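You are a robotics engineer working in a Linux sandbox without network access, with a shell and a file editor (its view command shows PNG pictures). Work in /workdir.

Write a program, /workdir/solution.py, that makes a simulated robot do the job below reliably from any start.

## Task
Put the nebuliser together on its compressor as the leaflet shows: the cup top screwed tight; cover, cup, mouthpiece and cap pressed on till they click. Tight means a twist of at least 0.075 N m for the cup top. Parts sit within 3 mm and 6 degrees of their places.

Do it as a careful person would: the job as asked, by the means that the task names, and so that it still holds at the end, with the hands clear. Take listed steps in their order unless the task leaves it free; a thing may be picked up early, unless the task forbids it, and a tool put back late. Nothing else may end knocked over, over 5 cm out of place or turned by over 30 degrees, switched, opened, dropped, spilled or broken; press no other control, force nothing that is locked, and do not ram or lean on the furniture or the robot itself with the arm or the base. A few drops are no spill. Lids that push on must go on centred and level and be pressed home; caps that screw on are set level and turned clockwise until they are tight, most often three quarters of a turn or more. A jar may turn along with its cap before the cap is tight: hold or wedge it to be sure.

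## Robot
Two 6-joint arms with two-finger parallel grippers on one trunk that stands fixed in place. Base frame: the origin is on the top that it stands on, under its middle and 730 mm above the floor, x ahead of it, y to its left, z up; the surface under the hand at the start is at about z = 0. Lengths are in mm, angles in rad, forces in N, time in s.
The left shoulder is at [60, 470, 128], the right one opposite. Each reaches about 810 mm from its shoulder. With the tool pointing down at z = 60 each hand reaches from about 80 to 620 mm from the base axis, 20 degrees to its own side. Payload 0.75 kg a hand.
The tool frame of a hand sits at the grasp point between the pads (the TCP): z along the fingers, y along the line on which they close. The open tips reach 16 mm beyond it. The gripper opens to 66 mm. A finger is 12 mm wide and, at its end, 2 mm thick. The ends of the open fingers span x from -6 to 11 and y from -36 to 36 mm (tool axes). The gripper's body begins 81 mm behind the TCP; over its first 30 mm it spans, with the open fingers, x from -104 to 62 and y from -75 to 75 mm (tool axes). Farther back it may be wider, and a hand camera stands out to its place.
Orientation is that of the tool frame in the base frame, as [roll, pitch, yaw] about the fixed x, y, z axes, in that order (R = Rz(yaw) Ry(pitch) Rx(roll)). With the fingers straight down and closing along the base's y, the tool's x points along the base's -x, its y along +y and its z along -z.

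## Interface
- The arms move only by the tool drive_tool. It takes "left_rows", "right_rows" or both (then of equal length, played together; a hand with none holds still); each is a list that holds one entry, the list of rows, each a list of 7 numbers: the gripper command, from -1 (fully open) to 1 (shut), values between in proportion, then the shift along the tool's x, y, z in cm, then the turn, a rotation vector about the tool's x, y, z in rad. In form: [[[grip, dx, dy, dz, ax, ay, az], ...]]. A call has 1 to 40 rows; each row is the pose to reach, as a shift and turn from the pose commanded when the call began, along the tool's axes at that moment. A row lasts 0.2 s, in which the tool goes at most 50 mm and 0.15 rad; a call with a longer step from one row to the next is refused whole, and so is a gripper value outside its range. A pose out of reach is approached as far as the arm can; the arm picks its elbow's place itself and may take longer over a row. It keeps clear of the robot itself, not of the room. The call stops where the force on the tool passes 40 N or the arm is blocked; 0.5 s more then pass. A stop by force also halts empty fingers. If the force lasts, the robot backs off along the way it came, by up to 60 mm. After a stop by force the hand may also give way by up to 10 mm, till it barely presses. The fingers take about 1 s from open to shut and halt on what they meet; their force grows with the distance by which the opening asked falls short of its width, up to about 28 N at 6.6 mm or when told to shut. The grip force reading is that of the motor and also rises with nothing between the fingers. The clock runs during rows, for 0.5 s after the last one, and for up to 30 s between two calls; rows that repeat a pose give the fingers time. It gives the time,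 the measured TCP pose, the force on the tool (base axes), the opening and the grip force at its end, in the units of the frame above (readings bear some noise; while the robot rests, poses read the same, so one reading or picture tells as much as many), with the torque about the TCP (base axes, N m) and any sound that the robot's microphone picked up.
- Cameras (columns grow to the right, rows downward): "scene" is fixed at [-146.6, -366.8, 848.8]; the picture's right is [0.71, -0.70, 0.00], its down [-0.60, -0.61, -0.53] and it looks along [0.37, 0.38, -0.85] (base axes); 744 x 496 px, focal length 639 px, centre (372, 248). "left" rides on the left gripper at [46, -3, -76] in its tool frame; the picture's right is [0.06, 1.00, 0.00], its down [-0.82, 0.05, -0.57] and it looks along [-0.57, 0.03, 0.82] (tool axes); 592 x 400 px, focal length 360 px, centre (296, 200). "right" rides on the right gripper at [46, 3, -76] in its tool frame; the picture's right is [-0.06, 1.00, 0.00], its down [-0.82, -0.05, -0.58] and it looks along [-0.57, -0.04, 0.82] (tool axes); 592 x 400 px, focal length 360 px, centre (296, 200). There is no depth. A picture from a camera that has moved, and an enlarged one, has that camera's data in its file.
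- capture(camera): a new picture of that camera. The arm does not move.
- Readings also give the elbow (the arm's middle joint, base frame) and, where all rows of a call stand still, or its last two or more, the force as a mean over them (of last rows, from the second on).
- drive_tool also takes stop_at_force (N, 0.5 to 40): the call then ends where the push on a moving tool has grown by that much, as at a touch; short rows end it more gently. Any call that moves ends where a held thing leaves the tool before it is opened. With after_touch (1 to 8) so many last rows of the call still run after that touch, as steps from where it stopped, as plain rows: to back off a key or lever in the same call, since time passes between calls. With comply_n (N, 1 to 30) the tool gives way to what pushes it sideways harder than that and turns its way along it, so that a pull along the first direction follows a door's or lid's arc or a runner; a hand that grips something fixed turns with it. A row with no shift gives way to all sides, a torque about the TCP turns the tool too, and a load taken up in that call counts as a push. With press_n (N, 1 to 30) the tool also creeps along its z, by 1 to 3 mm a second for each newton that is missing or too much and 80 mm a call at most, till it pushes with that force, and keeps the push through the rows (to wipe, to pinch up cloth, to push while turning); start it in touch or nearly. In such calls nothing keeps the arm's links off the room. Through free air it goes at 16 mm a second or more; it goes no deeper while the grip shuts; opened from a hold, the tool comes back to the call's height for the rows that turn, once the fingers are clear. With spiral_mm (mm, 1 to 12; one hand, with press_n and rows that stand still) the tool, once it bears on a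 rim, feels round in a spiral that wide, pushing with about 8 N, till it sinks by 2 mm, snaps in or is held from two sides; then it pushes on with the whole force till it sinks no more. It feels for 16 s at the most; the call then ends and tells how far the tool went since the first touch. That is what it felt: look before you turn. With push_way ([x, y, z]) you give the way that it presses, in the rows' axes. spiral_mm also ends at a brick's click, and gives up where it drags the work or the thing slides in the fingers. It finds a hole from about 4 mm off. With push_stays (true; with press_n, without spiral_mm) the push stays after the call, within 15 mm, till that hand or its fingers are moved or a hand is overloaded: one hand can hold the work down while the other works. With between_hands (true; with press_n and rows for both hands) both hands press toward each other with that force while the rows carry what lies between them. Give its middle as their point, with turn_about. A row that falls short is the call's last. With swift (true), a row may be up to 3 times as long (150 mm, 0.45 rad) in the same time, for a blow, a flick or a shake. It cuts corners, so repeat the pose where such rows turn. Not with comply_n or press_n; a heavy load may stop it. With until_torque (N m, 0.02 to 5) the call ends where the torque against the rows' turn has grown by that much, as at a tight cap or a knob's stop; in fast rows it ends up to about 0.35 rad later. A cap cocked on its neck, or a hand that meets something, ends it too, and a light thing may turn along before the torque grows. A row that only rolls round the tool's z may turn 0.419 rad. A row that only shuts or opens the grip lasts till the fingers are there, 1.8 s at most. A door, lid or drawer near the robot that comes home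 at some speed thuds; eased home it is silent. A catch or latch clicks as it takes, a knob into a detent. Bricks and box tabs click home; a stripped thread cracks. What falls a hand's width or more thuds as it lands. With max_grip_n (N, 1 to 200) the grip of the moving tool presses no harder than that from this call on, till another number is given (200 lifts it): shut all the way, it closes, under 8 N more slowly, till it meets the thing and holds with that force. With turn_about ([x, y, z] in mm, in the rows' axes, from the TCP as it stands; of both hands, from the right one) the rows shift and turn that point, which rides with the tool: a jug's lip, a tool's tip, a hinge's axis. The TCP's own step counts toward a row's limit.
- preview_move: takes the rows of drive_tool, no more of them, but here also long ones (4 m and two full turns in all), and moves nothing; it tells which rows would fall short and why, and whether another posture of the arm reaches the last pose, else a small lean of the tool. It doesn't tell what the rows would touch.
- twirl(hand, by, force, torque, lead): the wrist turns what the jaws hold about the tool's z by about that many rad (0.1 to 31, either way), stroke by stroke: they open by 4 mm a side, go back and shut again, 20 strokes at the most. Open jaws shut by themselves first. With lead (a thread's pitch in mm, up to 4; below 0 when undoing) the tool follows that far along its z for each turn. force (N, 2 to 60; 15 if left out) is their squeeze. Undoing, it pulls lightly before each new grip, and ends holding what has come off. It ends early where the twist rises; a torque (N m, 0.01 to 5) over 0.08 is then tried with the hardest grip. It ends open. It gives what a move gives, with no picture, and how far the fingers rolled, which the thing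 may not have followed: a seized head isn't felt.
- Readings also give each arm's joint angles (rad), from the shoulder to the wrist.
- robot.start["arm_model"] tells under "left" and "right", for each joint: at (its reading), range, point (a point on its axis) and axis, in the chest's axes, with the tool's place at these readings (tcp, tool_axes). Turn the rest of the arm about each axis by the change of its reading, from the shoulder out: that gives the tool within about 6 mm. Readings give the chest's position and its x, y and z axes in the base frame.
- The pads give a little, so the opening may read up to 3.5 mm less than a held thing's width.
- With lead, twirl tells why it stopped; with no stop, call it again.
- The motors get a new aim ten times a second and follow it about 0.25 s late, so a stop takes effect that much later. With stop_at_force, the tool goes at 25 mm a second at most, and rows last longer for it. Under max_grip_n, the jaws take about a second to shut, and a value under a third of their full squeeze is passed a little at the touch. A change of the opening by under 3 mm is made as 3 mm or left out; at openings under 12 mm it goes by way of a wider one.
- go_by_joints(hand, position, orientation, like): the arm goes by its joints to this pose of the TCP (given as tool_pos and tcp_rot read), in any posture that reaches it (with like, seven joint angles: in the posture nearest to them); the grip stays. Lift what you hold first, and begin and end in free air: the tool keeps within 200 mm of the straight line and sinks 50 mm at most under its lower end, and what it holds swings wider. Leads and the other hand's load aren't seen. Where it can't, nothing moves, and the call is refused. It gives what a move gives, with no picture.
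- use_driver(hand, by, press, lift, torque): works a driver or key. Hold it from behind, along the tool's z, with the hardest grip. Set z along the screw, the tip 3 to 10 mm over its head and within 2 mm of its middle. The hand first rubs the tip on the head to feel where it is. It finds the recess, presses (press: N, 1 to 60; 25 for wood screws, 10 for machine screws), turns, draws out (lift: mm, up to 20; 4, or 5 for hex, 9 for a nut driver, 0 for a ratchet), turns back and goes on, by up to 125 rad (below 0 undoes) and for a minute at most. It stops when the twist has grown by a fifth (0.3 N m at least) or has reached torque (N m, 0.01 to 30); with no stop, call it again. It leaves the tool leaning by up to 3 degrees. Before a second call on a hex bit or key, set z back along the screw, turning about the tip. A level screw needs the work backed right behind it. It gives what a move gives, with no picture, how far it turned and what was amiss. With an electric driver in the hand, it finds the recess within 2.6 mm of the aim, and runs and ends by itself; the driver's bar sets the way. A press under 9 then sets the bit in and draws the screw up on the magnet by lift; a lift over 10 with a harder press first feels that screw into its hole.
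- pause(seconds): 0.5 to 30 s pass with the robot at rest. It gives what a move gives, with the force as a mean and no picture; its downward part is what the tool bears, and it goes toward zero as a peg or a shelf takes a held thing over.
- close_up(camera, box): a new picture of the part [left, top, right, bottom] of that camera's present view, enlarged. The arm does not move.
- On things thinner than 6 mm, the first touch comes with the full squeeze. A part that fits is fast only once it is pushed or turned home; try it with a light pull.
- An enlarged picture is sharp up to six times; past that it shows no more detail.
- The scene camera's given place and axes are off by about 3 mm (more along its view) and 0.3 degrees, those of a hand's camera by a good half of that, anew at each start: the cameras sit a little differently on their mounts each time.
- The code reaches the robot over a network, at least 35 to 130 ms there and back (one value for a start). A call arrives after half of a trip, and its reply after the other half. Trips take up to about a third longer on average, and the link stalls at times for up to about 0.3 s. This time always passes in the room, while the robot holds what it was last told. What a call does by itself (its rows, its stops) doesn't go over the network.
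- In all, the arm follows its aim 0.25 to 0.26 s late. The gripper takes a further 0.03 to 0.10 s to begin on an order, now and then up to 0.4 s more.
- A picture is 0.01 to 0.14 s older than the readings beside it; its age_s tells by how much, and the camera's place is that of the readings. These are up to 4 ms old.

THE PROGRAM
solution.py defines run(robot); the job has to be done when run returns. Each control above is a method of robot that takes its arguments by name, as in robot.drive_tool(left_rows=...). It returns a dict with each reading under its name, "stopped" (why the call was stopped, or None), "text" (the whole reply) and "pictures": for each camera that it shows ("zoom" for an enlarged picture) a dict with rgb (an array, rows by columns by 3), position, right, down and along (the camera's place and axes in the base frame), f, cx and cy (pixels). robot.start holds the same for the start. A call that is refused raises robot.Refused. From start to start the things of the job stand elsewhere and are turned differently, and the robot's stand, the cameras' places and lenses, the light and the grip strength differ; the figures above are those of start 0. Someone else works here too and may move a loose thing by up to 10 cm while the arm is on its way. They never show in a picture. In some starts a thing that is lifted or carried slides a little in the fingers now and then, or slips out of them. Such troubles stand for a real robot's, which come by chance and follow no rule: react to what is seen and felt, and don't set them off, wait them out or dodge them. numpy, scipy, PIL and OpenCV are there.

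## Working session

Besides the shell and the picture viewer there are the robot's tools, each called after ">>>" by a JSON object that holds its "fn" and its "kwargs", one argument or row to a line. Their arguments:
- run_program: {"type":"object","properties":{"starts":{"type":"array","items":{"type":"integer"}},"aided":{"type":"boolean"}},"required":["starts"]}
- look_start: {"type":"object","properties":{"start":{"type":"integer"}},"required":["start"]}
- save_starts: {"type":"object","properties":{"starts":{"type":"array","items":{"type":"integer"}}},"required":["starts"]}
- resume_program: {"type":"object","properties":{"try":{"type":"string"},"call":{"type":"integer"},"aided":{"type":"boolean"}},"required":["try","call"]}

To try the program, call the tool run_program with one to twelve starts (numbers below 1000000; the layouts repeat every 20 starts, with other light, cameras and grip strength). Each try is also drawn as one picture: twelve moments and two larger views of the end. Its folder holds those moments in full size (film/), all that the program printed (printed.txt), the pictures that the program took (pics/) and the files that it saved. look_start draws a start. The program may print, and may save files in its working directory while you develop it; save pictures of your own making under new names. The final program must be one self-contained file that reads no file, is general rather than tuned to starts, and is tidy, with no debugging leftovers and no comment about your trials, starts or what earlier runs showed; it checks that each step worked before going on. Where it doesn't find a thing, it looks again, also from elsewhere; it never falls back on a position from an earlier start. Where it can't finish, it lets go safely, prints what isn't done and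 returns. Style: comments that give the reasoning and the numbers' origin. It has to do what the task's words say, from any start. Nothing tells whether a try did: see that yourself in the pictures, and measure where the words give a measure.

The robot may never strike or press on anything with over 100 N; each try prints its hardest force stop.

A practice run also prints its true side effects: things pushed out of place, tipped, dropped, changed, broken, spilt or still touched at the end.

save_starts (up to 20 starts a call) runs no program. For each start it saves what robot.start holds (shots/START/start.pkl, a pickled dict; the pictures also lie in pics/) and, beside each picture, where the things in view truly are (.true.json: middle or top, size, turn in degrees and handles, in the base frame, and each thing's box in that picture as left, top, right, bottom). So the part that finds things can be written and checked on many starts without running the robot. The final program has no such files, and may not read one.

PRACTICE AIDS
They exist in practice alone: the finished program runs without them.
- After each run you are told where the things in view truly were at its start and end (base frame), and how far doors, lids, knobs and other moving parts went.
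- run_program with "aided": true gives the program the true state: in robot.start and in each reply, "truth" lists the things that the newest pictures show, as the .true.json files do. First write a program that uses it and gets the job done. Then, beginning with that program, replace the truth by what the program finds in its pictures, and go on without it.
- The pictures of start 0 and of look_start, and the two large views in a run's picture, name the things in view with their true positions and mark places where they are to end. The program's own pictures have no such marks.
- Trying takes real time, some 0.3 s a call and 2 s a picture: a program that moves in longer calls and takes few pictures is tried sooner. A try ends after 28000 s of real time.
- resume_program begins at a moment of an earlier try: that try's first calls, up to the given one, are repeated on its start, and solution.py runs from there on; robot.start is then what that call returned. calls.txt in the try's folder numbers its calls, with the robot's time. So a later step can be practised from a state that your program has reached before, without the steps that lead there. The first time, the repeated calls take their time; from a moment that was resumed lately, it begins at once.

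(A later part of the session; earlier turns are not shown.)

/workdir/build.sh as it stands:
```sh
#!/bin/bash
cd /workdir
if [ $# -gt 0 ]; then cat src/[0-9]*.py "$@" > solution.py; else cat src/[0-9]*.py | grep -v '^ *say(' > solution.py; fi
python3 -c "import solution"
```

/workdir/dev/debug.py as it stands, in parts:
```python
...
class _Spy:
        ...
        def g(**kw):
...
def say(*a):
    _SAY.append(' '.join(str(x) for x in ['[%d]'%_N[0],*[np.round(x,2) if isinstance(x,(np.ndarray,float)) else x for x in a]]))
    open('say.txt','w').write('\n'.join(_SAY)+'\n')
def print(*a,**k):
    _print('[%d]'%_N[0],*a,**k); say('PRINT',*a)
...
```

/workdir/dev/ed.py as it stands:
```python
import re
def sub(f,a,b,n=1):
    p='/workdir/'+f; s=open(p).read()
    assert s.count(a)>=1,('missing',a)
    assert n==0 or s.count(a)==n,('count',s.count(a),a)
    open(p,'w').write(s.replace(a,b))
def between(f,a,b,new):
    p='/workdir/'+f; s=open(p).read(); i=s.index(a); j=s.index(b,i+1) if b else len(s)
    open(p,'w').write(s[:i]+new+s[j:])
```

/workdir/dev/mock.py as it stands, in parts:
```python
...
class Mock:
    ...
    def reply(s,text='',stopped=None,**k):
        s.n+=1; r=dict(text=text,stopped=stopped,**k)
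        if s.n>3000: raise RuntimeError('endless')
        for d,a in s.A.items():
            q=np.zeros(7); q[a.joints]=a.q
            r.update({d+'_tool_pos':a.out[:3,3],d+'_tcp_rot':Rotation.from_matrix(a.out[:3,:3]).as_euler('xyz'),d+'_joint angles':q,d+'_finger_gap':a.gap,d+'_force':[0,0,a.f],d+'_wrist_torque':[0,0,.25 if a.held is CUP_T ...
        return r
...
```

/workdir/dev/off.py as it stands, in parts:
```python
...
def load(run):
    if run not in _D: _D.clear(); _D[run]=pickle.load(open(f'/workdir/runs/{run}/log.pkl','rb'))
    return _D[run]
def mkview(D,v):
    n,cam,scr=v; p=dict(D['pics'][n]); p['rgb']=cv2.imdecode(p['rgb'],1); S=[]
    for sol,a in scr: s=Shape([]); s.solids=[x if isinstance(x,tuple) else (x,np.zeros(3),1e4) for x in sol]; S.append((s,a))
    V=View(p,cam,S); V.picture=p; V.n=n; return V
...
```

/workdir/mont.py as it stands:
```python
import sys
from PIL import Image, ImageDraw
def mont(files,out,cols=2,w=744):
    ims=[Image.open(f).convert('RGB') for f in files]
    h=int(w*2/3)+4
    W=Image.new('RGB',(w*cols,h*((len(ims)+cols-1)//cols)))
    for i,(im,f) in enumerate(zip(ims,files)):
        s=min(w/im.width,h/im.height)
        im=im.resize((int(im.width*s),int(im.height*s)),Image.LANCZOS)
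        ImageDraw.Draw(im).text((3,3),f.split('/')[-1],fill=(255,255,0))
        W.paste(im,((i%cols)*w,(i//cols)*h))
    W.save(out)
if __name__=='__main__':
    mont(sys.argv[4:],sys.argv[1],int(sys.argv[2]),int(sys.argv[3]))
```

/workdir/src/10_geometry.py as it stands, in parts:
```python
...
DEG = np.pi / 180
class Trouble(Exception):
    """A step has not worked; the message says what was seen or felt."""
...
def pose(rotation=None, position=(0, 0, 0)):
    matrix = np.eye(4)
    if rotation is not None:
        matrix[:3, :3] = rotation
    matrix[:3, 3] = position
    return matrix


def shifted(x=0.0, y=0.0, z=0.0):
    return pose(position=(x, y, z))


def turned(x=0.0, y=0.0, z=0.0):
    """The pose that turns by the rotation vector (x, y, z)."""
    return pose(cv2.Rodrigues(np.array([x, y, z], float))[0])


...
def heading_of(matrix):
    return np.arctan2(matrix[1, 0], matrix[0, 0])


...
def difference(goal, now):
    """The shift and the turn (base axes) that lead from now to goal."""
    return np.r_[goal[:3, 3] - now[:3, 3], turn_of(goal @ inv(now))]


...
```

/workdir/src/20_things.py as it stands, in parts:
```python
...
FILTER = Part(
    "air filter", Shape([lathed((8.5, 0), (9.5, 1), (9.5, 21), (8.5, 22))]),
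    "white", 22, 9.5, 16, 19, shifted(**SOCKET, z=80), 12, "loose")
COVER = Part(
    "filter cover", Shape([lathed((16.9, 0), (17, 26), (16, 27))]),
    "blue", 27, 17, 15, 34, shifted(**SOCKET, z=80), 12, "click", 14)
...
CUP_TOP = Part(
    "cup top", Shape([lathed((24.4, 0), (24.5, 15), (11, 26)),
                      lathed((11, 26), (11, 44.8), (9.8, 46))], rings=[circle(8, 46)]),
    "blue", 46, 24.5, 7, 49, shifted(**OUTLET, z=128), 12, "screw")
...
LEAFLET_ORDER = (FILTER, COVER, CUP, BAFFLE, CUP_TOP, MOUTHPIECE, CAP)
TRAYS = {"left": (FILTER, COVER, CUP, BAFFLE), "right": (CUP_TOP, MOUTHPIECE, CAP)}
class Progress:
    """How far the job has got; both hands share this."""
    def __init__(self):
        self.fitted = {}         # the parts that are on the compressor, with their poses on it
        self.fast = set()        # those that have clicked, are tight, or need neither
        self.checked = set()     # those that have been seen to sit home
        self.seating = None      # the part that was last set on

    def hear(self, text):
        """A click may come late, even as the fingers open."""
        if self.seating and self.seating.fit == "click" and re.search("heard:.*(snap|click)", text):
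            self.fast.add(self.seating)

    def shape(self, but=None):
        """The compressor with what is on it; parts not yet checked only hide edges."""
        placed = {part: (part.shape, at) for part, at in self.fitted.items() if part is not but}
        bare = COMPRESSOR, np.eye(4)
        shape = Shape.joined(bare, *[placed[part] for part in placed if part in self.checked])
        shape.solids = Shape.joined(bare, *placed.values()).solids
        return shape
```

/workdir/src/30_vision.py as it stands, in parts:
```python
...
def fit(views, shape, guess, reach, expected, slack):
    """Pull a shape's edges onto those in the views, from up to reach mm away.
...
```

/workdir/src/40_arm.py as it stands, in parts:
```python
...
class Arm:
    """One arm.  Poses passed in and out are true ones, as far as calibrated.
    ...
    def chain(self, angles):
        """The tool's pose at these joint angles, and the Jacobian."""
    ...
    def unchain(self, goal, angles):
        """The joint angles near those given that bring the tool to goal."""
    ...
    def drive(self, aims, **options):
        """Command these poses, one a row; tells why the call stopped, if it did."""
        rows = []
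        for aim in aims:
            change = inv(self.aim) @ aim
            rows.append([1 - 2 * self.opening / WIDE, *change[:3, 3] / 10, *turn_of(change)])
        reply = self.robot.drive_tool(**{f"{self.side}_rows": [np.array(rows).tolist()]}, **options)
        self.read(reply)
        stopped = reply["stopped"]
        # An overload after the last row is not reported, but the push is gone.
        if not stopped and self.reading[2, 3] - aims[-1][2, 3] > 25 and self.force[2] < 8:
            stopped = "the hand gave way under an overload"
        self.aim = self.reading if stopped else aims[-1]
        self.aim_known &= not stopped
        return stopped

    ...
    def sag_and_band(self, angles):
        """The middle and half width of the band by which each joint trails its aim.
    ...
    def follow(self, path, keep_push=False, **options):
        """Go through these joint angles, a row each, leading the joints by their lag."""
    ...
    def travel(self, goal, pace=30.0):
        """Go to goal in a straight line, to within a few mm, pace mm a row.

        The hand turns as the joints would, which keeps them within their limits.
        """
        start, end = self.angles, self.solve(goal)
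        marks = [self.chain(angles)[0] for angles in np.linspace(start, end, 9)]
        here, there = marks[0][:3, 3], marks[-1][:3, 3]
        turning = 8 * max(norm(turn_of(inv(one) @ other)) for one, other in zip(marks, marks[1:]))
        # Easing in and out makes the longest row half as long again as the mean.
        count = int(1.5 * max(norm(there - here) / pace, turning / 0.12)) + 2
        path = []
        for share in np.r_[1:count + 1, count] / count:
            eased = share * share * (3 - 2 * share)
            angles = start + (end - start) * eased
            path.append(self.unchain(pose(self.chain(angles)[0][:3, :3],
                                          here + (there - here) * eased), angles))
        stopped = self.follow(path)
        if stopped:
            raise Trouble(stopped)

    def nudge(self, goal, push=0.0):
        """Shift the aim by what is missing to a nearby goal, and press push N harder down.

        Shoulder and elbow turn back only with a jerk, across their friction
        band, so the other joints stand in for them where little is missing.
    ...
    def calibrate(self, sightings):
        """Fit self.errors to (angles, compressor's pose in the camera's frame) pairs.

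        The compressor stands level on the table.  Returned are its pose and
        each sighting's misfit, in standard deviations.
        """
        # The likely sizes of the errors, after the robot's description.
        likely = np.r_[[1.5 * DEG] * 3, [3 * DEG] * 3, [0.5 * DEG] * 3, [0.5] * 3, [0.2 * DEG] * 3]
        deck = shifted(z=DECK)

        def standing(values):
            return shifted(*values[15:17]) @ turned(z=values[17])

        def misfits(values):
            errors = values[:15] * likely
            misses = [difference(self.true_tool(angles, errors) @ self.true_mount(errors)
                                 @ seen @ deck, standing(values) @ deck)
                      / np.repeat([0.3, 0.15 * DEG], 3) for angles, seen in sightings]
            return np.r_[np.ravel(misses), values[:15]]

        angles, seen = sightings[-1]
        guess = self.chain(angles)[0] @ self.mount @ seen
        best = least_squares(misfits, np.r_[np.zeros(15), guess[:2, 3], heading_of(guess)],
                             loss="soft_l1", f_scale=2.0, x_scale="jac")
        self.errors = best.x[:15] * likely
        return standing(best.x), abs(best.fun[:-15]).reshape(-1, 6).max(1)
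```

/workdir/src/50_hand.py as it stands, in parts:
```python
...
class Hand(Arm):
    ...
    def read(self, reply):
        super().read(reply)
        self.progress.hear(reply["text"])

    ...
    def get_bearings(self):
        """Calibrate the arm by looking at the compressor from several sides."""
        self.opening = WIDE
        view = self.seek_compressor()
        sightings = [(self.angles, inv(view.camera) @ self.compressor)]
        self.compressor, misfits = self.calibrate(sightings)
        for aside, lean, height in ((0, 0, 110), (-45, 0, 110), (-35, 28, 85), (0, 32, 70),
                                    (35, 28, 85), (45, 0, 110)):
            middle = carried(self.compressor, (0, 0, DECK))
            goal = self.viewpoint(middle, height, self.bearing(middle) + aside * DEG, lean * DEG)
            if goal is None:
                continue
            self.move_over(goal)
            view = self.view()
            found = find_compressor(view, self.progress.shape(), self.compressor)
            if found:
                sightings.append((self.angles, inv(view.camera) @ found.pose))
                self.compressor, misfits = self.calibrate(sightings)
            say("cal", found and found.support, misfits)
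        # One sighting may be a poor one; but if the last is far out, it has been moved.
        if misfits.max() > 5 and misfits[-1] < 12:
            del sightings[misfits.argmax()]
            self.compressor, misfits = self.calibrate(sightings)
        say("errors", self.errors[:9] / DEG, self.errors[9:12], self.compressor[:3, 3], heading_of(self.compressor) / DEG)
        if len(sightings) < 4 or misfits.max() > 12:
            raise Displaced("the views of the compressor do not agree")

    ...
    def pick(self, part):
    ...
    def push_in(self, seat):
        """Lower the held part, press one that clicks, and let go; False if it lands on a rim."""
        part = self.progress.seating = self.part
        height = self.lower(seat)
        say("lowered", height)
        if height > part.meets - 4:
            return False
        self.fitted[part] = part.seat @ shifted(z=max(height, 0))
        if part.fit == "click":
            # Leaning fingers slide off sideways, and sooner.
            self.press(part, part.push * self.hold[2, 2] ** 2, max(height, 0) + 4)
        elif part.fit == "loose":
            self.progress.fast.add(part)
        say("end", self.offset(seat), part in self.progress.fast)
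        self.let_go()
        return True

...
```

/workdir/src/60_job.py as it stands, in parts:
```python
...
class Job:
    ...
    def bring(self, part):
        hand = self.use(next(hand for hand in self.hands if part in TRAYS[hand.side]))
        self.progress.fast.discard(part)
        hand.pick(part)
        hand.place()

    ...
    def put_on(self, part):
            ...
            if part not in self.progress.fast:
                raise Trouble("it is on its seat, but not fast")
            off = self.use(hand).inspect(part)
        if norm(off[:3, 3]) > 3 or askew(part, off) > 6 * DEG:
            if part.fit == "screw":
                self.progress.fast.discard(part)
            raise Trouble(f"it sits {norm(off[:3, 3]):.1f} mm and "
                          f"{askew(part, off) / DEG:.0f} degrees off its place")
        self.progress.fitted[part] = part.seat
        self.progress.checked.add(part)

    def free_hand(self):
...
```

View /workdir/runs/029_start74/film.png

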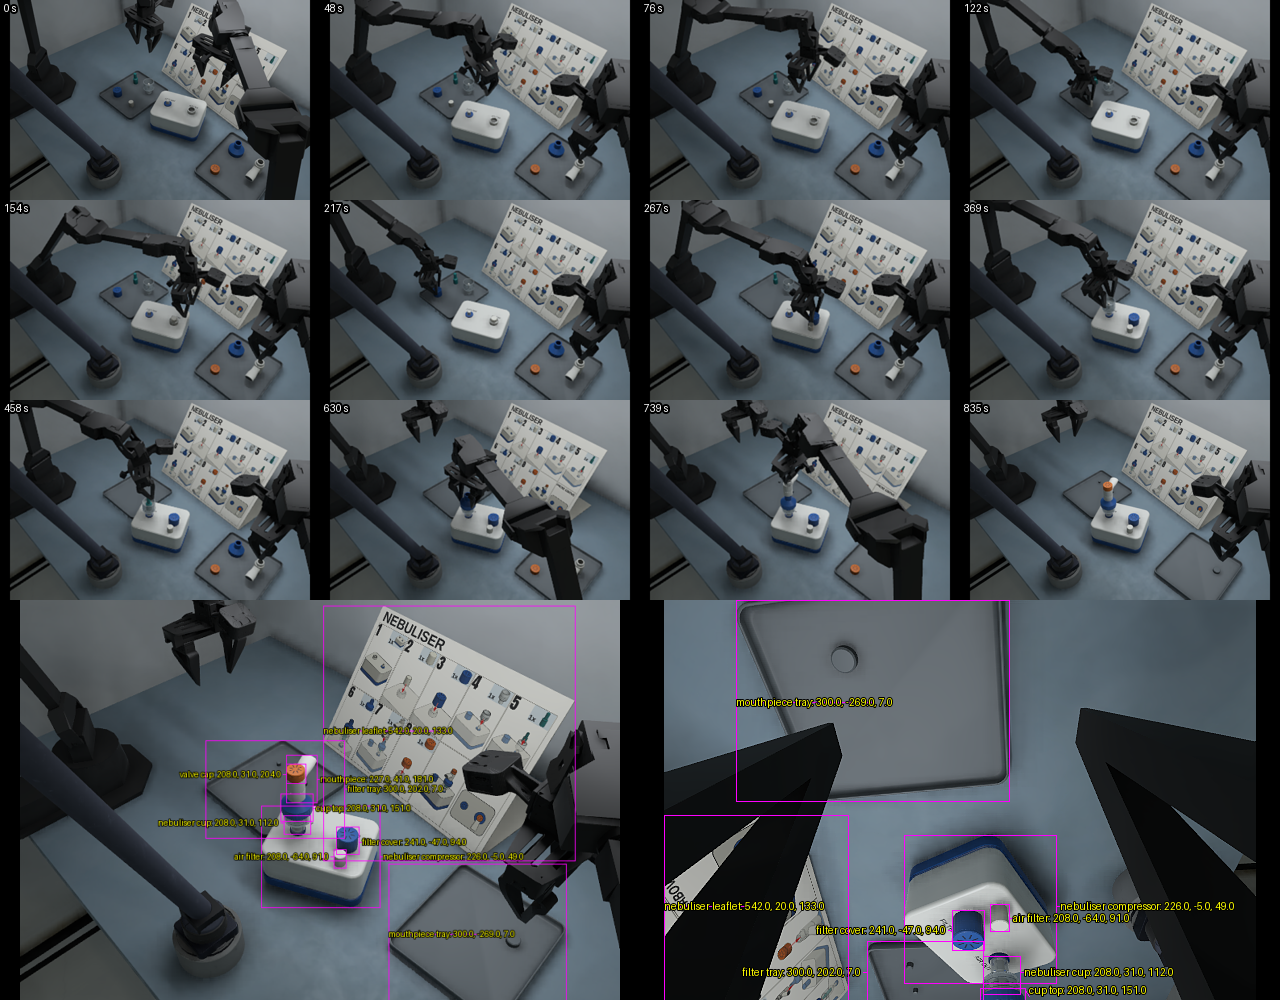

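```bash
cd /workdir && grep -h '!!' runs/02[3-9]_*/say.txt | grep -v "heard: snap'\]" | sed 's/^\[[0-9]*\] *//; s/[0-9.]\+/N/g' | cut -c1-330 | sort | uniq -c | sort -rn | head -12; cat > dev/trav.py <<'EOF'
exec(open('/workdir/dev/off.py').read())
class R: pass
for d in sorted(sum((glob.glob(f'/workdir/runs/{a}*') for a in sys.argv[1:]),[])):
    D=pickle.load(open(d+'/log.pkl','rb')); r=R(); r.start=D['start']; A={s:Arm(r,s) for s in TRAYS}; E=[]
    for n,(name,kw,rep) in enumerate(D['log'],1):
        if name=='go_by_joints':
            a=A[kw['hand']]; a.read(rep); a.aim=pose(Rotation.from_euler('xyz',kw['orientation']).as_matrix(),kw['position']); a.aim_known=True
        if name=='drive_tool':
            s='left' if 'left_rows' in kw else 'right'; a=A[s]; rows=np.array(kw[s+'_rows'][0]); q0=a.angles; a.read(rep)
            a.aim=a.aim@shifted(*rows[-1,1:4]*10)@turned(*rows[-1,4:])
            if rep['stopped']: a.aim_known=False
            if a.aim_known and len(rows)>2 and norm(rows[-1,1:]-rows[-2,1:])<.3 and norm(rows[-1,1:])>.3:
                try:
                    c=a.unchain(a.aim,a.angles); sag,band=a.sag_and_band(a.angles)
                    p=a.chain(c-sag-band*np.sign(a.angles-q0))[0]; e=difference(p,a.reading); E.append((norm(e[:3]),norm(e[3:])/DEG,n))
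                except Trouble: pass
    E=np.array(E); print(d[-11:],np.percentile(E[:,0],[50,90]),E[np.argsort(-E[:,0])[:2]].ravel(),E[:,1].max().round(1))
EOF
python3 dev/trav.py 029 028
```

```text
     58 !! drive_tool ['stopped in row N (right hand): the torque grew by the amount asked; the commanded pose is now the measured one']
      4 !! drive_tool ['stopped in row N (left hand): the torque grew by the amount asked; the commanded pose is now the measured one']
      2 !! drive_tool ['stopped in row N (right hand): the force on the tool passed its limit at N N (the readings are from after the stop); the commanded pose is now the measured one']
      1 !! drive_tool ['stopped in row N (left hand): the held thing left the tool; the commanded pose is now the measured one']
      1 !! drive_tool ["left hand out of reach, approached as far as the arm can: row N (row N: the arm would meet the robot's body; short by N mm and N rad)"]
028_start46 [1.4  4.12] [ 11.07   1.41 534.     9.6    1.41 445.  ] 1.4
028_start54 [2.  7.7] [ 21.62   2.81 188.    18.26   1.54 120.  ] 2.8
028_start56 [1.52 8.88] [ 22.22   2.92 178.    17.97   1.86 460.  ] 2.9
028_start61 [1.48 9.75] [ 18.23   1.76 137.    16.29   1.29  48.  ] 2.5
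028_start62 [1.52 7.18] [ 21.02   3.   206.    18.91   2.02  99.  ] 3.0
028_start64 [1.29 6.67] [ 13.68   1.35  32.    12.24   1.42 394.  ] 1.9
028_start65 [1.7  7.18] [ 18.93   2.   117.    15.03   1.81 188.  ] 2.0
028_start66 [1.64 5.06] [ 18.15   2.27 184.    15.19   1.74  51.  ] 2.3
028_start67 [2.   8.63] [ 14.78   2.2  313.    14.5    2.36 314.  ] 2.4
028_start68 [1.45 5.01] [ 16.88   0.67 176.    13.85   1.57 115.  ] 2.1
028_start69 [1.53 6.22] [ 16.06   1.38 233.    15.27   1.38 165.  ] 2.2
028_start70 [1.71 7.69] [ 22.71   2.21 151.    18.26   1.71 131.  ] 2.2
029_start71 [1.83 3.7 ] [ 13.04   1.8  141.    11.15   1.38 203.  ] 1.8
029_start72 [1.36 9.15] [ 16.9    1.98 133.    15.6    2.24 318.  ] 2.3
029_start73 [1.42 6.05] [ 11.92   1.71 457.    11.16   1.37  32.  ] 1.9
029_start74 [ 2.16 57.02] [ 66.     4.82 199.    64.67   4.74  96.  ] 5.1
029_start75 [1.39 8.23] [ 15.9    2.29 314.    15.14   2.23 317.  ] 2.5
029_start76 [1.36 5.64] [ 14.47   1.85 106.    13.21   1.85 187.  ] 1.9
029_start77 [1.47 7.74] [ 20.93   1.95 112.    15.46   1.42 186.  ] 2.1
029_start78 [1.44 8.81] [ 19.51   2.88 449.    17.61   1.82 242.  ] 2.9
029_start79 [1.39 6.52] [ 20.29   2.57 169.    16.58   1.53  60.  ] 2.6
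029_start80 [1.64 6.86] [ 19.53   2.05 100.    13.7    1.72 146.  ] 2.0
029_start83 [1.41 4.06] [ 23.85   2.89 151.    14.67   2.03 438.  ] 2.9
029_start85 [1.61 7.21] [ 15.88   1.75 110.    13.97   1.81 153.  ] 1.9
```

```bash
cd /workdir && grep -c "errors" runs/02[2-9]_*/say.txt | awk -F: '{s+=$2} END{print s" calibrations"}'; grep " cal " runs/02[2-9]_*/say.txt | python3 -c "
import sys,re
for l in sys.stdin:
    v=[float(x) for x in re.findall(r'[-\d.]+',l.split('cal')[1].split('[')[1])]
    if max(v)>4.5 or 'None' in l: print(re.sub(' +',' ',l.strip())[5:].replace('/say.txt',''))
"
```

```text
214 calibrations
022_start21:[359] cal 0.87 [2.19 1.42 1.47 3.23 4.54 3.18 2.83]
022_start23:[360] cal 0.76 [1.35 1.49 1.21 2.16 1.94 5.16]
022_start23:[362] cal 0.86 [1.03 1.22 1.06 2.47 2.2 4.61 1.73]
022_start24:[429] cal 0.82 [1.85 1.41 2.09 4.66 0.81 3.11]
022_start24:[431] cal 0.86 [1.63 1.28 3.05 5. 0.73 3.39 2.04]
022_start34:[60] cal 0.68 [6.6 6.61]
022_start34:[62] cal 0.81 [ 1.67 11.51 1.36]
022_start34:[64] cal 0.85 [ 1.49 11.68 1.46 0.84]
022_start34:[66] cal 0.84 [ 1.14 11.99 1.58 1.39 1.46]
022_start34:[68] cal 0.84 [ 1.21 11.96 1.98 1.19 2.02 0.85]
022_start34:[70] cal 0.87 [ 1.36 11.86 1.58 1.54 1.78 0.74 2.17]
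023_start26:[66] cal 0.78 [5.4 0.93 0.75 1.07 1.32]
023_start26:[68] cal 0.78 [5.57 0.9 0.86 1.21 1.31 0.96]
023_start26:[70] cal 0.64 [5. 1.41 1.37 1.11 1.83 2.09 8.95]
023_start29:[332] cal 0.77 [1.45 1.39 1.5 5.7 2.27]
023_start29:[334] cal 0.72 [1.22 1.08 2.55 5.81 2.65 4.3 ]
023_start29:[336] cal 0.9 [1.2 0.84 2.35 6.37 2.28 5.26 1.04]
023_start31:[169] cal 0.92 [717.96 475.95]
023_start31:[171] cal 0.91 [1191.93 4.23 1.06]
023_start31:[173] cal 0.91 [1192.28 3.39 0.93 1.63]
023_start31:[175] cal 0.98 [1192.53 1.78 1.72 1.15 2.36]
023_start31:[177] cal 0.9 [1191.84 1.58 1.27 0.82 1.16 2.03]
023_start31:[179] cal 0.9 [1192.39 1.51 1.08 0.53 1.38 1.41 1.71]
023_start32:[6] cal 0.88 [727.15 470.88]
023_start32:[8] cal 0.87 [1197.03 1.24 1.45]
023_start32:[10] cal 0.8 [1197.14 1.27 0.98 1.11]
023_start32:[12] cal 0.85 [1196.79 0.87 1.18 2.48 1.41]
023_start32:[14] cal 0.8 [1197.18 0.66 0.78 2.48 1.67 1.59]
023_start32:[16] cal 0.87 [1197.19 0.49 0.74 2.41 1.63 1.73 0.82]
023_start35:[202] cal 0.84 [2.34 1.53 0.71 1.22 2.69 4.58]
023_start35:[204] cal 0.91 [2.43 1.53 0.75 1.29 2.59 4.9 1.3 ]
023_start37:[347] cal 0.75 [1.46 2.29 1.7 5.14]
023_start37:[349] cal 0.72 [3.44 1.46 2.11 7.03 7.43]
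023_start37:[351] cal 0.76 [3.83 1.4 2.27 6.76 8.83 7.04]
023_start37:[353] cal 0.82 [3.41 1.01 2.11 7.28 9.41 7.74 2.6 ]
023_start37:[362] cal 0.75 [1.43 1.47 1.8 6.02]
023_start37:[364] cal 0.73 [1.8 1.44 1.71 5.78 5.46]
023_start37:[366] cal 0.73 [2.08 1.2 1.45 5.6 3.89 2.18]
023_start37:[368] cal 0.8 [1.68 1.08 1.43 6.03 3.87 1.57 1.96]
023_start39:[363] cal 0.79 [2.38 0.9 2.2 3.04 6.16]
023_start39:[365] cal 0.79 [2.18 1.15 1.61 3.19 7.31 3.16]
023_start39:[367] cal 0.8 [2.09 1.41 1.62 3.57 7.82 3.24 2.39]
025_start42:[12] cal 0.87 [ 1.81 1.01 1.52 1.99 291.25]
025_start42:[14] cal 0.78 [ 3.63 11.66 6.48 3.87 276.09 255.15]
025_start42:[16] cal 0.63 [ 49.91 120.2 42.08 14.99 161.58 12.18 65.2 ]
025_start42:[363] cal 0.78 [5.22 0.75 1.74 2.74]
025_start42:[365] cal 0.81 [6.4 1.26 1.34 2.17 2.7 ]
025_start42:[367] cal 0.82 [6.07 1.33 1.39 2.5 3.32 4.11]
025_start42:[369] cal 0.9 [6.22 1.09 1.29 2.52 3.15 4.35 1.37]
025_start43:[388] cal 0.83 [0.7 0.91 1.1 3.87 1.76 4.57]
025_start43:[390] cal 0.89 [0.39 0.67 2.01 4.07 1.58 5.1 1.49]
025_start45:[318] cal 0.73 [1.15 2.15 1.85 3.1 4.72]
025_start45:[320] cal 0.7 [1.41 2.31 1.51 2.82 4.87 1.03]
025_start45:[322] cal 0.84 [1.6 1.77 1.47 2.85 4.69 1.11 1.08]
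025_start46:[63] cal 0.8 [8.02 4.06]
025_start46:[65] cal 0.8 [9.36 1.97 2.88]
025_start46:[67] cal 0.83 [10.73 1.29 2.02 1.42]
025_start46:[69] cal 0.79 [11.63 1.28 1.67 1.01 0.85]
025_start46:[71] cal 0.76 [12. 1.34 1.44 1.02 0.53 0.88]
025_start46:[73] cal 0.77 [11.88 1.48 1.28 1.08 0.65 1.01 1.41]
025_start48:[308] cal 0.83 [4.24 1.51 1.22 1.2 2.98 4.71]
026_start57:[337] cal 0.86 [2.61 0.95 1.67 3.27 4.6 3.57]
026_start57:[339] cal 0.8 [2.2 1.13 1.16 3.61 5.11 4.52 1.79]
026_start59:[401] cal 0.77 [1.71 0.85 2.7 2.58 4.6 ]
026_start59:[403] cal 0.77 [0.81 0.96 2.05 2.68 5.76 4.82]
026_start59:[405] cal 0.81 [1.22 0.87 1.78 2.73 6.51 4.85 3.49]
028_start46:[366] cal 0.71 [1.26 1.11 1.36 3.24 2.2 4.63]
028_start54:[63] cal 0.63 [6.88 6.92]
028_start54:[65] cal 0.76 [ 2.29 11.44 1.74]
028_start54:[67] cal 0.83 [ 2.31 11.37 1.28 0.47]
028_start54:[69] cal 0.74 [ 2.61 11.1 1.71 0.79 0.48]
028_start54:[71] cal 0.81 [ 2.33 11.4 2.13 0.86 1.14 1.08]
028_start54:[73] cal 0.77 [ 2.63 11.12 2.04 0.88 0.97 1.57 6.13]
028_start61:[358] cal 0.81 [2.23 1.24 1.55 3.22 5.12 3.55]
028_start61:[360] cal 0.85 [2.29 1.12 1.34 3.33 5.73 2.89 2.95]
028_start65:[68] cal 0.83 [5.4 6.21]
028_start65:[70] cal 0.77 [7.96 4.16 1.93]
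028_start65:[72] cal 0.73 [6.92 2.58 2.92 1.2 ]
028_start65:[74] cal 0.83 [7.9 1.87 2.39 2.47 0.92]
028_start65:[76] cal 0.8 [9.2 1.4 1.91 2.03 1.05 1.11]
028_start65:[78] cal 0.8 [9.53 1.37 1.67 2.08 0.8 1.26 1.93]
028_start66:[63] cal 0.8 [4.72 0.33 0.76 1.41 1.32]
028_start66:[65] cal 0.8 [4.74 0.48 0.82 1.54 0.92 1.15]
028_start66:[67] cal 0.81 [4.78 0.68 0.8 1.46 0.86 1.49 1.36]
028_start68:[427] cal 0.76 [2.65 1.45 1.36 0.66 3.87 4.97]
028_start68:[429] cal 0.86 [2.69 1.36 1.27 0.63 4.09 4.56 1.25]
029_start74:[18] cal 0.65 [ 1.62 1.8 2.15 2.55 1070.32]
029_start74:[20] cal None [ 1.62 1.8 2.15 2.55 1070.32]
029_start74:[22] cal None [ 1.62 1.8 2.15 2.55 1070.32]
029_start74:[448] cal 0.66 [2.03 1.33 0.73 3.46 5.64]
029_start74:[450] cal 0.71 [0.96 1.83 0.72 2.84 7.93 2.59]
029_start74:[452] cal 0.85 [0.89 1.49 0.75 2.72 7.58 2.97 1.15]
029_start75:[358] cal 0.81 [1.45 1.88 1.2 1.44 2.9 4.6 ]
029_start76:[345] cal 0.81 [1.74 2. 2.02 2.59 1.82 4.8 ]
029_start76:[347] cal 0.91 [1.54 1.8 1.83 2.76 1.95 4.57 1.04]
029_start77:[376] cal 0.78 [2.54 0.97 2.68 5.2 3.32]
029_start77:[378] cal 0.81 [2.65 0.98 1.86 5.45 4.55 7.61]
029_start77:[380] cal 0.83 [2.47 1.46 1.6 5.95 5.2 8. 2.24]
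029_start79:[381] cal 0.85 [2.97 1.55 1.3 3.51 5.17 6.93]
029_start79:[383] cal 0.79 [2.74 1.49 1.24 3.45 5.7 7.91 1.89]
029_start80:[263] cal 0.77 [3.03 0.97 0.97 3.57 3.73 4.94]
029_start80:[265] cal 0.8 [2.58 1.02 1.06 3.7 4.16 4.69 1.29]
029_start80:[379] cal 0.83 [2.98 2.16 1.54 4.59 1.5 3.23 2.19]
```

```bash
cd /workdir && cat > /tmp/e.py <<'EOF'
exec(open('/workdir/dev/ed.py').read())
sub('src/50_hand.py','''                self.compressor, misfits = self.calibrate(sightings)
            say("cal", found and found.support, misfits)
        # One sighting may be a poor one; but if the last is far out, it has been moved.
        if misfits.max() > 5 and misfits[-1] < 12:
''','''                self.compressor, misfits = self.calibrate(sightings)
            say("cal", found and found.support, misfits)
            if misfits.max() > 30:       # 9 mm: it has been moved, so only the newest view counts
                del sightings[:-1]
                self.compressor, misfits = self.calibrate(sightings)
        if misfits.max() > 5:            # one sighting may be a poor one
''')
sub('src/40_arm.py','''        best = least_squares(misfits, np.r_[np.zeros(15), guess[:2, 3], heading_of(guess)],
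                             loss="soft_l1", f_scale=2.0, x_scale="jac")
''','''        most = np.r_[[3.5] * 15, [np.inf] * 3]
        best = least_squares(misfits, np.r_[np.zeros(15), guess[:2, 3], heading_of(guess)],
                             bounds=(-most, most), loss="soft_l1", f_scale=2.0, x_scale="jac")
''')
sub('src/40_arm.py','''        stopped = reply["stopped"]
''','''        stopped = reply["stopped"]
        if "out of reach" in reply["text"]:
            stopped = f"the {self.side} arm fell short of a pose"
''')
sub('src/40_arm.py','''        stopped = self.follow(path)
        if stopped:
            raise Trouble(stopped)
''','''        stopped = self.follow(path)
        if stopped:
            raise Trouble(stopped)
        say("   travel", norm(difference(goal, self.tool)[:3]), self.aim_known)
        if self.aim_known and norm(difference(goal, self.tool)[:3]) > 25:
            self.aim, self.aim_known = self.reading, False
            raise Trouble(f"the {self.side} hand has not got to where it was sent")
''')
EOF
python3 /tmp/e.py; cat > /tmp/c.py <<'EOF'
# same calibration result with and without bounds? replay sightings of some runs
exec(open('/workdir/dev/off.py').read())
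import re
class R: pass
for run in ['029_start74','029_start77','028_start65','025_start42']:
    D=load(run); r=R(); r.start=D['start']; A={s:Arm(r,s) for s in TRAYS}; S=[]
    for l in open(f'/workdir/runs/{run}/say.txt'):
        m=re.match(r'\[(\d+)\] (cal|errors) (.*)',l)
        if not m: continue
        n=int(m[1])
        if m[2]=='cal' and 'None' not in l:
            for k in ([max(f['views'][0][0] for f in D['fits'] if f['views'][0][0]<n)] if not S else [])+[n]:
                f=max((f for f in D['fits'] if f['views'][0][0]==k and f['reach']==5),key=lambda f:f['support'])
                a=A[D['log'][k-1][1]['camera']]; a.read(D['log'][k-2][2]); S.append((a.angles,inv(f['views'][0][1])@f['pose']))
                t=time.time(); c,mis=a.calibrate(S); t=time.time()-t
                if mis.max()>30: print('  moved',k,mis,a.errors[:6]/DEG); del S[:-1]
        elif m[2]=='errors':
            print(run,n,a.errors[:9]/DEG,'%.1fs'%t,'\n   was        ',m[3][:60]); S=[]
EOF
python3 /tmp/c.py
```

```text
  moved 18 [   3.84    1.88    5.04    6.69 1069.11] [-5.25 -1.93  1.74  0.68 -2.95 -2.68]
029_start74 22 [-5.25 -1.93  1.74  0.68 -2.95 -2.68  0.68  0.38  0.48] 2.8s 
   was         [-33.29  -0.98  -0.17   0.41  -2.24  -3.05   0.43   0.96   0
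029_start74 48 [-0.    0.01 -0.12 -0.06 -2.14 -2.97 -0.04  0.26 -0.13] 1.1s 
   was         [-0.    0.01 -0.12 -0.06 -2.14 -2.97 -0.04  0.26 -0.13] [ 0.
029_start74 110 [-0.03  0.15 -0.44  1.37  0.   -1.12  0.03  0.06  0.09] 1.1s 
   was         [-0.03  0.15 -0.44  1.37  0.   -1.12  0.03  0.06  0.09] [ 0.
029_start74 452 [ 0.18  0.1  -0.66  1.34  0.26 -1.09  0.24 -0.04  0.5 ] 0.9s 
   was         [ 0.04  0.23 -0.67  1.35  0.21 -0.94  0.04  0.06  0.25] [ 0.
029_start77 16 [-0.09 -0.55  1.   -1.76 -0.61  0.22  0.17 -0.26 -0.04] 1.1s 
   was         [-0.09 -0.55  1.   -1.76 -0.61  0.22  0.17 -0.26 -0.04] [ 0.
029_start77 72 [-0.01  0.09  0.63 -2.66 -0.35  1.64 -0.29 -0.28  0.12] 1.2s 
   was         [-0.01  0.09  0.63 -2.66 -0.35  1.64 -0.29 -0.28  0.12] [ 0.
029_start77 380 [-0.12  0.05 -0.65 -2.68 -0.03  1.77  0.44  0.05  0.86] 1.2s 
   was         [ 0.1   1.01 -1.67 -2.59  0.29  1.99  0.07  0.26  0.91] [-0.
029_start77 510 [-0.03  0.1   0.01 -2.67 -0.18  1.38  0.15 -0.09  0.32] 1.3s 
   was         [-0.03  0.1   0.01 -2.67 -0.18  1.38  0.15 -0.09  0.32] [ 0.
028_start65 16 [-0.01  0.51 -0.21 -3.53 -0.99 -0.94  0.08 -0.26  0.01] 1.2s 
   was         [-0.01  0.51 -0.21 -3.53 -0.99 -0.94  0.08 -0.26  0.01] [ 0.
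028_start65 78 [ 0.05  0.14 -0.16 -1.77 -0.53  4.93  0.2   0.3  -0.09] 1.1s 
   was         [-0.01 -0.02  0.58 -1.75 -0.67  5.01  0.14 -0.07  0.05] [ 0.
028_start65 363 [ 0.01  0.36 -0.82 -1.76  0.11  5.11  0.62 -0.16  1.25] 1.2s 
   was         [ 0.01  0.36 -0.82 -1.76  0.11  5.11  0.62 -0.16  1.25] [-0.
028_start65 438 [ 0.    0.3   0.36 -1.83 -0.64  5.05 -0.03 -0.1   0.33] 1.2s 
   was         [ 0.    0.3   0.36 -1.83 -0.64  5.05 -0.03 -0.1   0.33] [ 0.
  moved 12 [  2.14   1.91   2.01   1.85 284.93] [-5.25 -1.17  1.26  0.74 -1.21  2.97]
025_start42 16 [ 0.32  0.94 -0.22  0.7  -0.68  1.76 -0.64 -0.04 -0.14] 0.4s 
   was         [-3.25  6.48 -4.06  0.5  -2.42  3.29  0.28 -1.33  0.09] [ 25
025_start42 39 [-0.02  0.21 -0.17  0.76 -0.49  1.93 -0.15 -0.09  0.43] 1.0s 
   was         [-0.02  0.21 -0.17  0.76 -0.49  1.93 -0.15 -0.09  0.43] [-0.
025_start42 105 [ 0.01  0.42 -0.38 -0.56  0.51  0.92 -0.18  0.15 -0.12] 0.7s 
   was         [ 0.01  0.42 -0.38 -0.56  0.51  0.92 -0.18  0.15 -0.12] [0.1
025_start42 369 [ 0.24  0.3  -0.13 -0.57  0.42  1.07 -0.24  0.06 -0.06] 0.8s 
   was         [ 0.04  0.05 -0.08 -0.57  0.48  0.78 -0.02  0.04 -0.  ] [-0.
```

```bash
cd /workdir && grep -n " cal \| errors " runs/029_start77/say.txt | sed -n 15,28p | cut -c1-150; python3 mont.py pics/m.png 3 1500 runs/029_start77/o037[468]_comp.jpg runs/029_start77/o050[468]_comp.jpg
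```

```text
225:[370] cal 0.8 [1.31 1.31]
226:[372] cal 0.88 [1.14 1.76 0.71]
227:[374] cal 0.78 [1.73 1.62 1.65 4.36]
228:[376] cal 0.78 [2.54 0.97 2.68 5.2  3.32]
229:[378] cal 0.81 [2.65 0.98 1.86 5.45 4.55 7.61]
230:[380] cal 0.83 [2.47 1.46 1.6  5.95 5.2  8.   2.24]
231:[380] errors [ 0.1   1.01 -1.67 -2.59  0.29  1.99  0.07  0.26  0.91] [-0.5   0.03 -0.17] [228.52 -55.24   0.  ] 11.77
315:[500] cal 0.78 [0.5 0.5]
316:[502] cal 0.79 [1.08 0.67 1.69]
317:[504] cal 0.77 [0.59 0.84 2.2  1.29]
318:[506] cal 0.75 [1.47 0.78 1.47 1.9  3.86]
319:[508] cal 0.75 [1.63 1.11 1.1  2.53 3.54 1.49]
320:[510] cal 0.78 [1.54 0.86 1.19 2.42 3.75 1.7  1.88]
321:[510] errors [-0.03  0.1   0.01 -2.67 -0.18  1.38  0.15 -0.09  0.32] [ 0.28 -0.11 -1.06] [228.26 -60.8    0.  ] 12.32
```

View /workdir/pics/m.png

```text
read_image /workdir/pics/m.png failed: ret.returncode=1, ret.stderr=b'convert: the picture is 4500x2008 pixels; each side may be at most 4096\n'
```

```bash
cd /workdir && python3 mont.py pics/m.png 3 600 runs/029_start77/o037[468]_comp.jpg runs/029_start77/o050[468]_comp.jpg
```

```text
(no output)
```

View /workdir/pics/m.png

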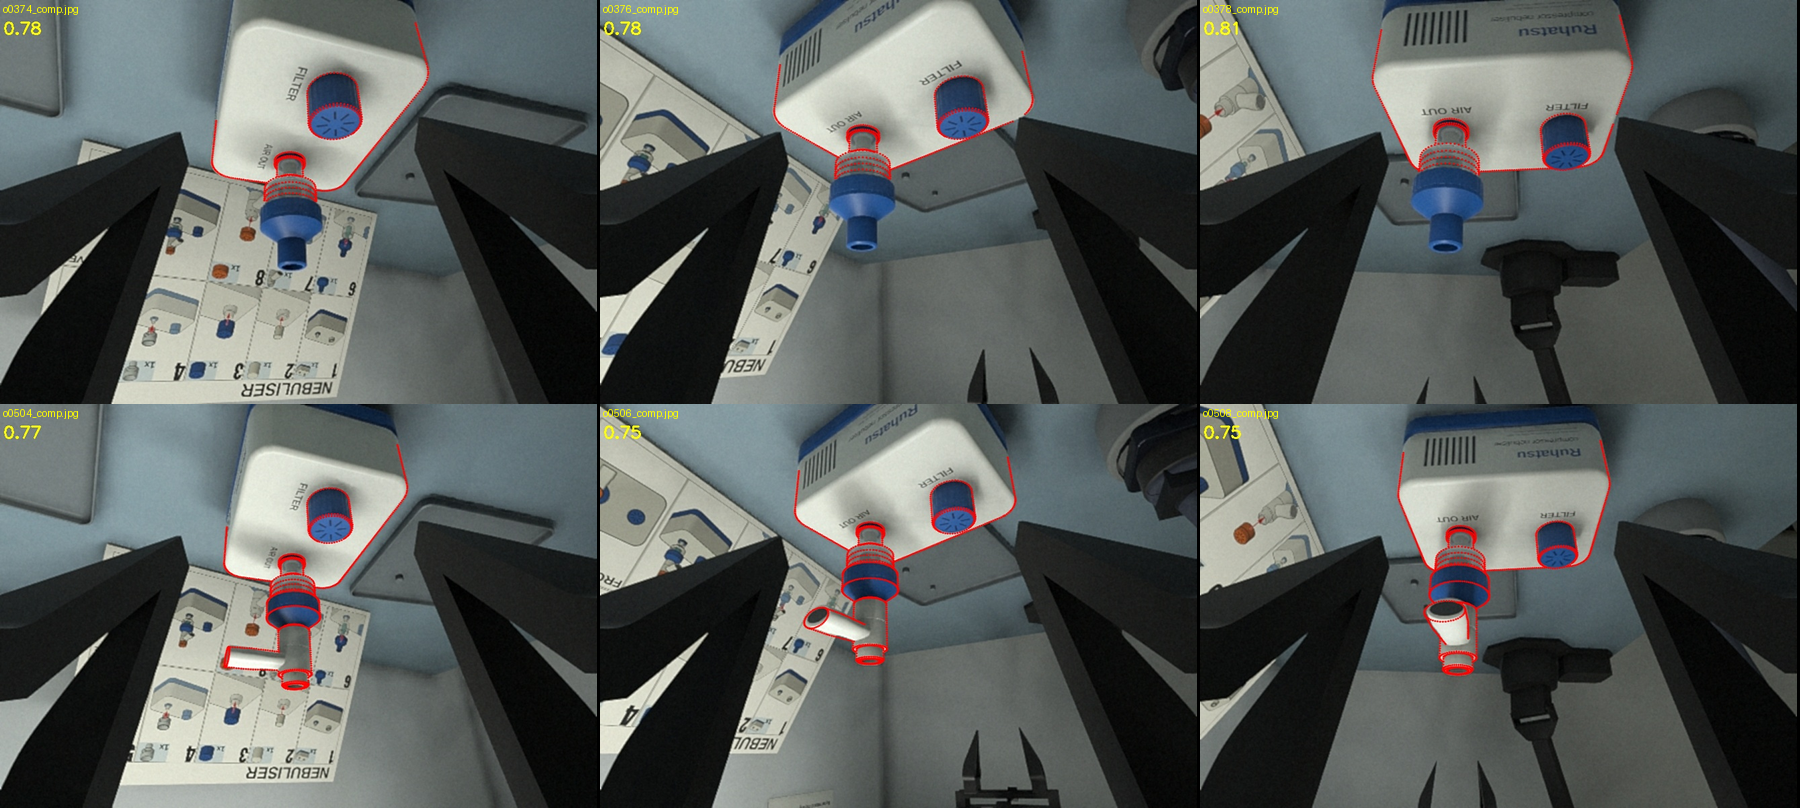

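```bash
cd /workdir && cat > /tmp/c.py <<'EOF'
exec(open('/workdir/dev/off.py').read())
import re
class R: pass
def shp(parts,checked):
    P=Progress(); P.fitted={p:p.seat for p in parts}; P.checked=set(checked); return P.shape()
L=LEAFLET_ORDER[:5]
V={'now':shp(L,L[:4]),'top':shp(L,L),'top-cup':shp(L,[FILTER,COVER,CUP_TOP]),'-cup':shp(L,[FILTER,COVER])}
for d in sorted(glob.glob('/workdir/runs/'+sys.argv[1]+'_*')):
    run=d.split('/')[-1]
    D=load(run); r=R(); r.start=D['start']; A={s:Arm(r,s) for s in TRAYS}; N=[]; on=False
    for l in open(d+'/say.txt'):
        on|=' stroke ' in l
        m=re.match(r'\[(\d+)\] (cal|errors) (.*)',l)
        if m and on:
            if m[2]=='errors': break
            N.append(int(m[1]))
    N=[max(f['views'][0][0] for f in D['fits'] if f['views'][0][0]<N[0])]+N; o=[]
    for key,shape in V.items():
        S=[]
        for k in N:
            f=max((f for f in D['fits'] if f['views'][0][0]==k and f['reach']==5),key=lambda f:f['support'])
            v=mkview(D,f['views'][0]); g=fit([v],shape,f['pose'],5,f['expected'],f['slack'])
            a=A[D['log'][k-1][1]['camera']]; a.read(D['log'][k-2][2]); S.append((a.angles,inv(v.camera)@g.pose))
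        c,mis=a.calibrate(S); o.append('%s max %.1f mean %.1f'%(key,mis.max(),mis.mean()))
    print(run[-2:],*o,sep=' | ',flush=True)
EOF
python3 /tmp/c.py 029 > /tmp/o1 & python3 /tmp/c.py 028 > /tmp/o2; wait; cat /tmp/o1 /tmp/o2
```

```text
71 | now max 3.8 mean 2.3 | top max 2.3 mean 1.4 | top-cup max 2.2 mean 1.4 | -cup max 4.6 mean 2.4
72 | now max 4.3 mean 2.0 | top max 1.7 mean 1.2 | top-cup max 1.9 mean 1.3 | -cup max 3.6 mean 1.7
73 | now max 2.2 mean 1.3 | top max 0.9 mean 0.7 | top-cup max 0.9 mean 0.7 | -cup max 3.4 mean 1.4
74 | now max 8.0 mean 2.6 | top max 1.1 mean 0.9 | top-cup max 1.2 mean 0.9 | -cup max 1.9 mean 1.3
75 | now max 4.4 mean 2.0 | top max 1.3 mean 1.0 | top-cup max 1.4 mean 1.1 | -cup max 2.7 mean 1.5
76 | now max 4.6 mean 2.2 | top max 1.7 mean 1.1 | top-cup max 1.1 mean 0.9 | -cup max 5.1 mean 1.9
77 | now max 8.0 mean 3.8 | top max 1.1 mean 0.9 | top-cup max 1.0 mean 0.7 | -cup max 4.6 mean 1.8
78 | now max 3.6 mean 1.8 | top max 1.6 mean 1.0 | top-cup max 1.6 mean 1.1 | -cup max 2.4 mean 1.5
79 | now max 7.9 mean 3.5 | top max 1.6 mean 1.0 | top-cup max 1.6 mean 1.0 | -cup max 2.3 mean 1.3
80 | now max 4.5 mean 2.6 | top max 1.4 mean 1.0 | top-cup max 1.5 mean 1.1 | -cup max 3.2 mean 2.1
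83 | now max 1.7 mean 1.5 | top max 2.6 mean 1.5 | top-cup max 3.1 mean 1.7 | -cup max 2.3 mean 1.5
85 | now max 4.2 mean 2.0 | top max 2.1 mean 1.4 | top-cup max 2.1 mean 1.4 | -cup max 5.5 mean 2.2
46 | now max 4.5 mean 2.4 | top max 1.7 mean 1.1 | top-cup max 1.5 mean 1.1 | -cup max 2.2 mean 1.4
54 | now max 2.1 mean 1.4 | top max 2.3 mean 1.5 | top-cup max 2.4 mean 1.5 | -cup max 2.0 mean 1.3
56 | now max 2.5 mean 1.6 | top max 1.6 mean 0.9 | top-cup max 1.5 mean 0.9 | -cup max 3.8 mean 1.5
61 | now max 5.7 mean 2.8 | top max 1.6 mean 0.9 | top-cup max 1.5 mean 0.9 | -cup max 4.7 mean 2.4
62 | now max 2.0 mean 1.5 | top max 1.6 mean 1.3 | top-cup max 1.5 mean 1.2 | -cup max 2.7 mean 1.8
64 | now max 2.5 mean 1.4 | top max 1.8 mean 1.1 | top-cup max 1.4 mean 1.1 | -cup max 2.0 mean 1.4
65 | now max 3.0 mean 2.1 | top max 1.7 mean 1.3 | top-cup max 1.7 mean 1.3 | -cup max 2.9 mean 1.6
66 | now max 3.0 mean 1.7 | top max 1.7 mean 1.2 | top-cup max 1.9 mean 1.2 | -cup max 1.9 mean 1.4
67 | now max 3.4 mean 2.3 | top max 3.0 mean 1.4 | top-cup max 2.9 mean 1.5 | -cup max 4.0 mean 2.3
68 | now max 4.6 mean 2.3 | top max 1.9 mean 1.1 | top-cup max 1.9 mean 1.3 | -cup max 4.0 mean 2.1
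69 | now max 4.3 mean 2.2 | top max 2.1 mean 1.3 | top-cup max 2.2 mean 1.2 | -cup max 2.6 mean 1.7
70 | now max 3.3 mean 1.8 | top max 2.4 mean 1.5 | top-cup max 2.4 mean 1.5 | -cup max 3.8 mean 2.1
```

```bash
cd /workdir && cat > /tmp/e.py <<'EOF'
exec(open('/workdir/dev/ed.py').read())
sub('src/50_hand.py','''                self.progress.fast.add(part)
                self.fitted[part] = part.seat
                return
''','''                self.progress.is_home(part)
                return
''')
sub('src/60_job.py','''                self.progress.fast.discard(part)
            raise Trouble(f"it sits''','''                self.progress.doubt(part)
            raise Trouble(f"it sits''')
sub('src/60_job.py','''        self.progress.fast.discard(part)
        hand.pick(part)''','''        self.progress.doubt(part)
        hand.pick(part)''')
sub('src/60_job.py','''        self.progress.fitted[part] = part.seat
        self.progress.checked.add(part)
''','''        self.progress.is_home(part)
''')
sub('src/20_things.py','''        self.checked = set()     # those that have been seen to sit home
''','''        self.home = set()        # those that are known to sit exactly in their places
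''')
sub('src/20_things.py','''    def hear(self, text):''','''    def confirm(self, part):
        self.fitted[part] = part.seat
        self.fast.add(part)
        self.home.add(part)

    def doubt(self, part):
        self.fast.discard(part)
        self.home.discard(part)

    def hear(self, text):''')
sub('src/20_things.py','parts not yet checked only hide edges','parts not yet home only hide edges')
sub('src/20_things.py','if part in self.checked','if part in self.home')
sub('src/50_hand.py','is_home','confirm'); sub('src/60_job.py','is_home','confirm')
EOF
python3 /tmp/e.py; grep -n "checked" src/*.py; ./build.sh dev/debug.py; python3 dev/mock.py "[14]"
```

```text
layout 14
The nebuliser is put together.
   calls 491 12s
```

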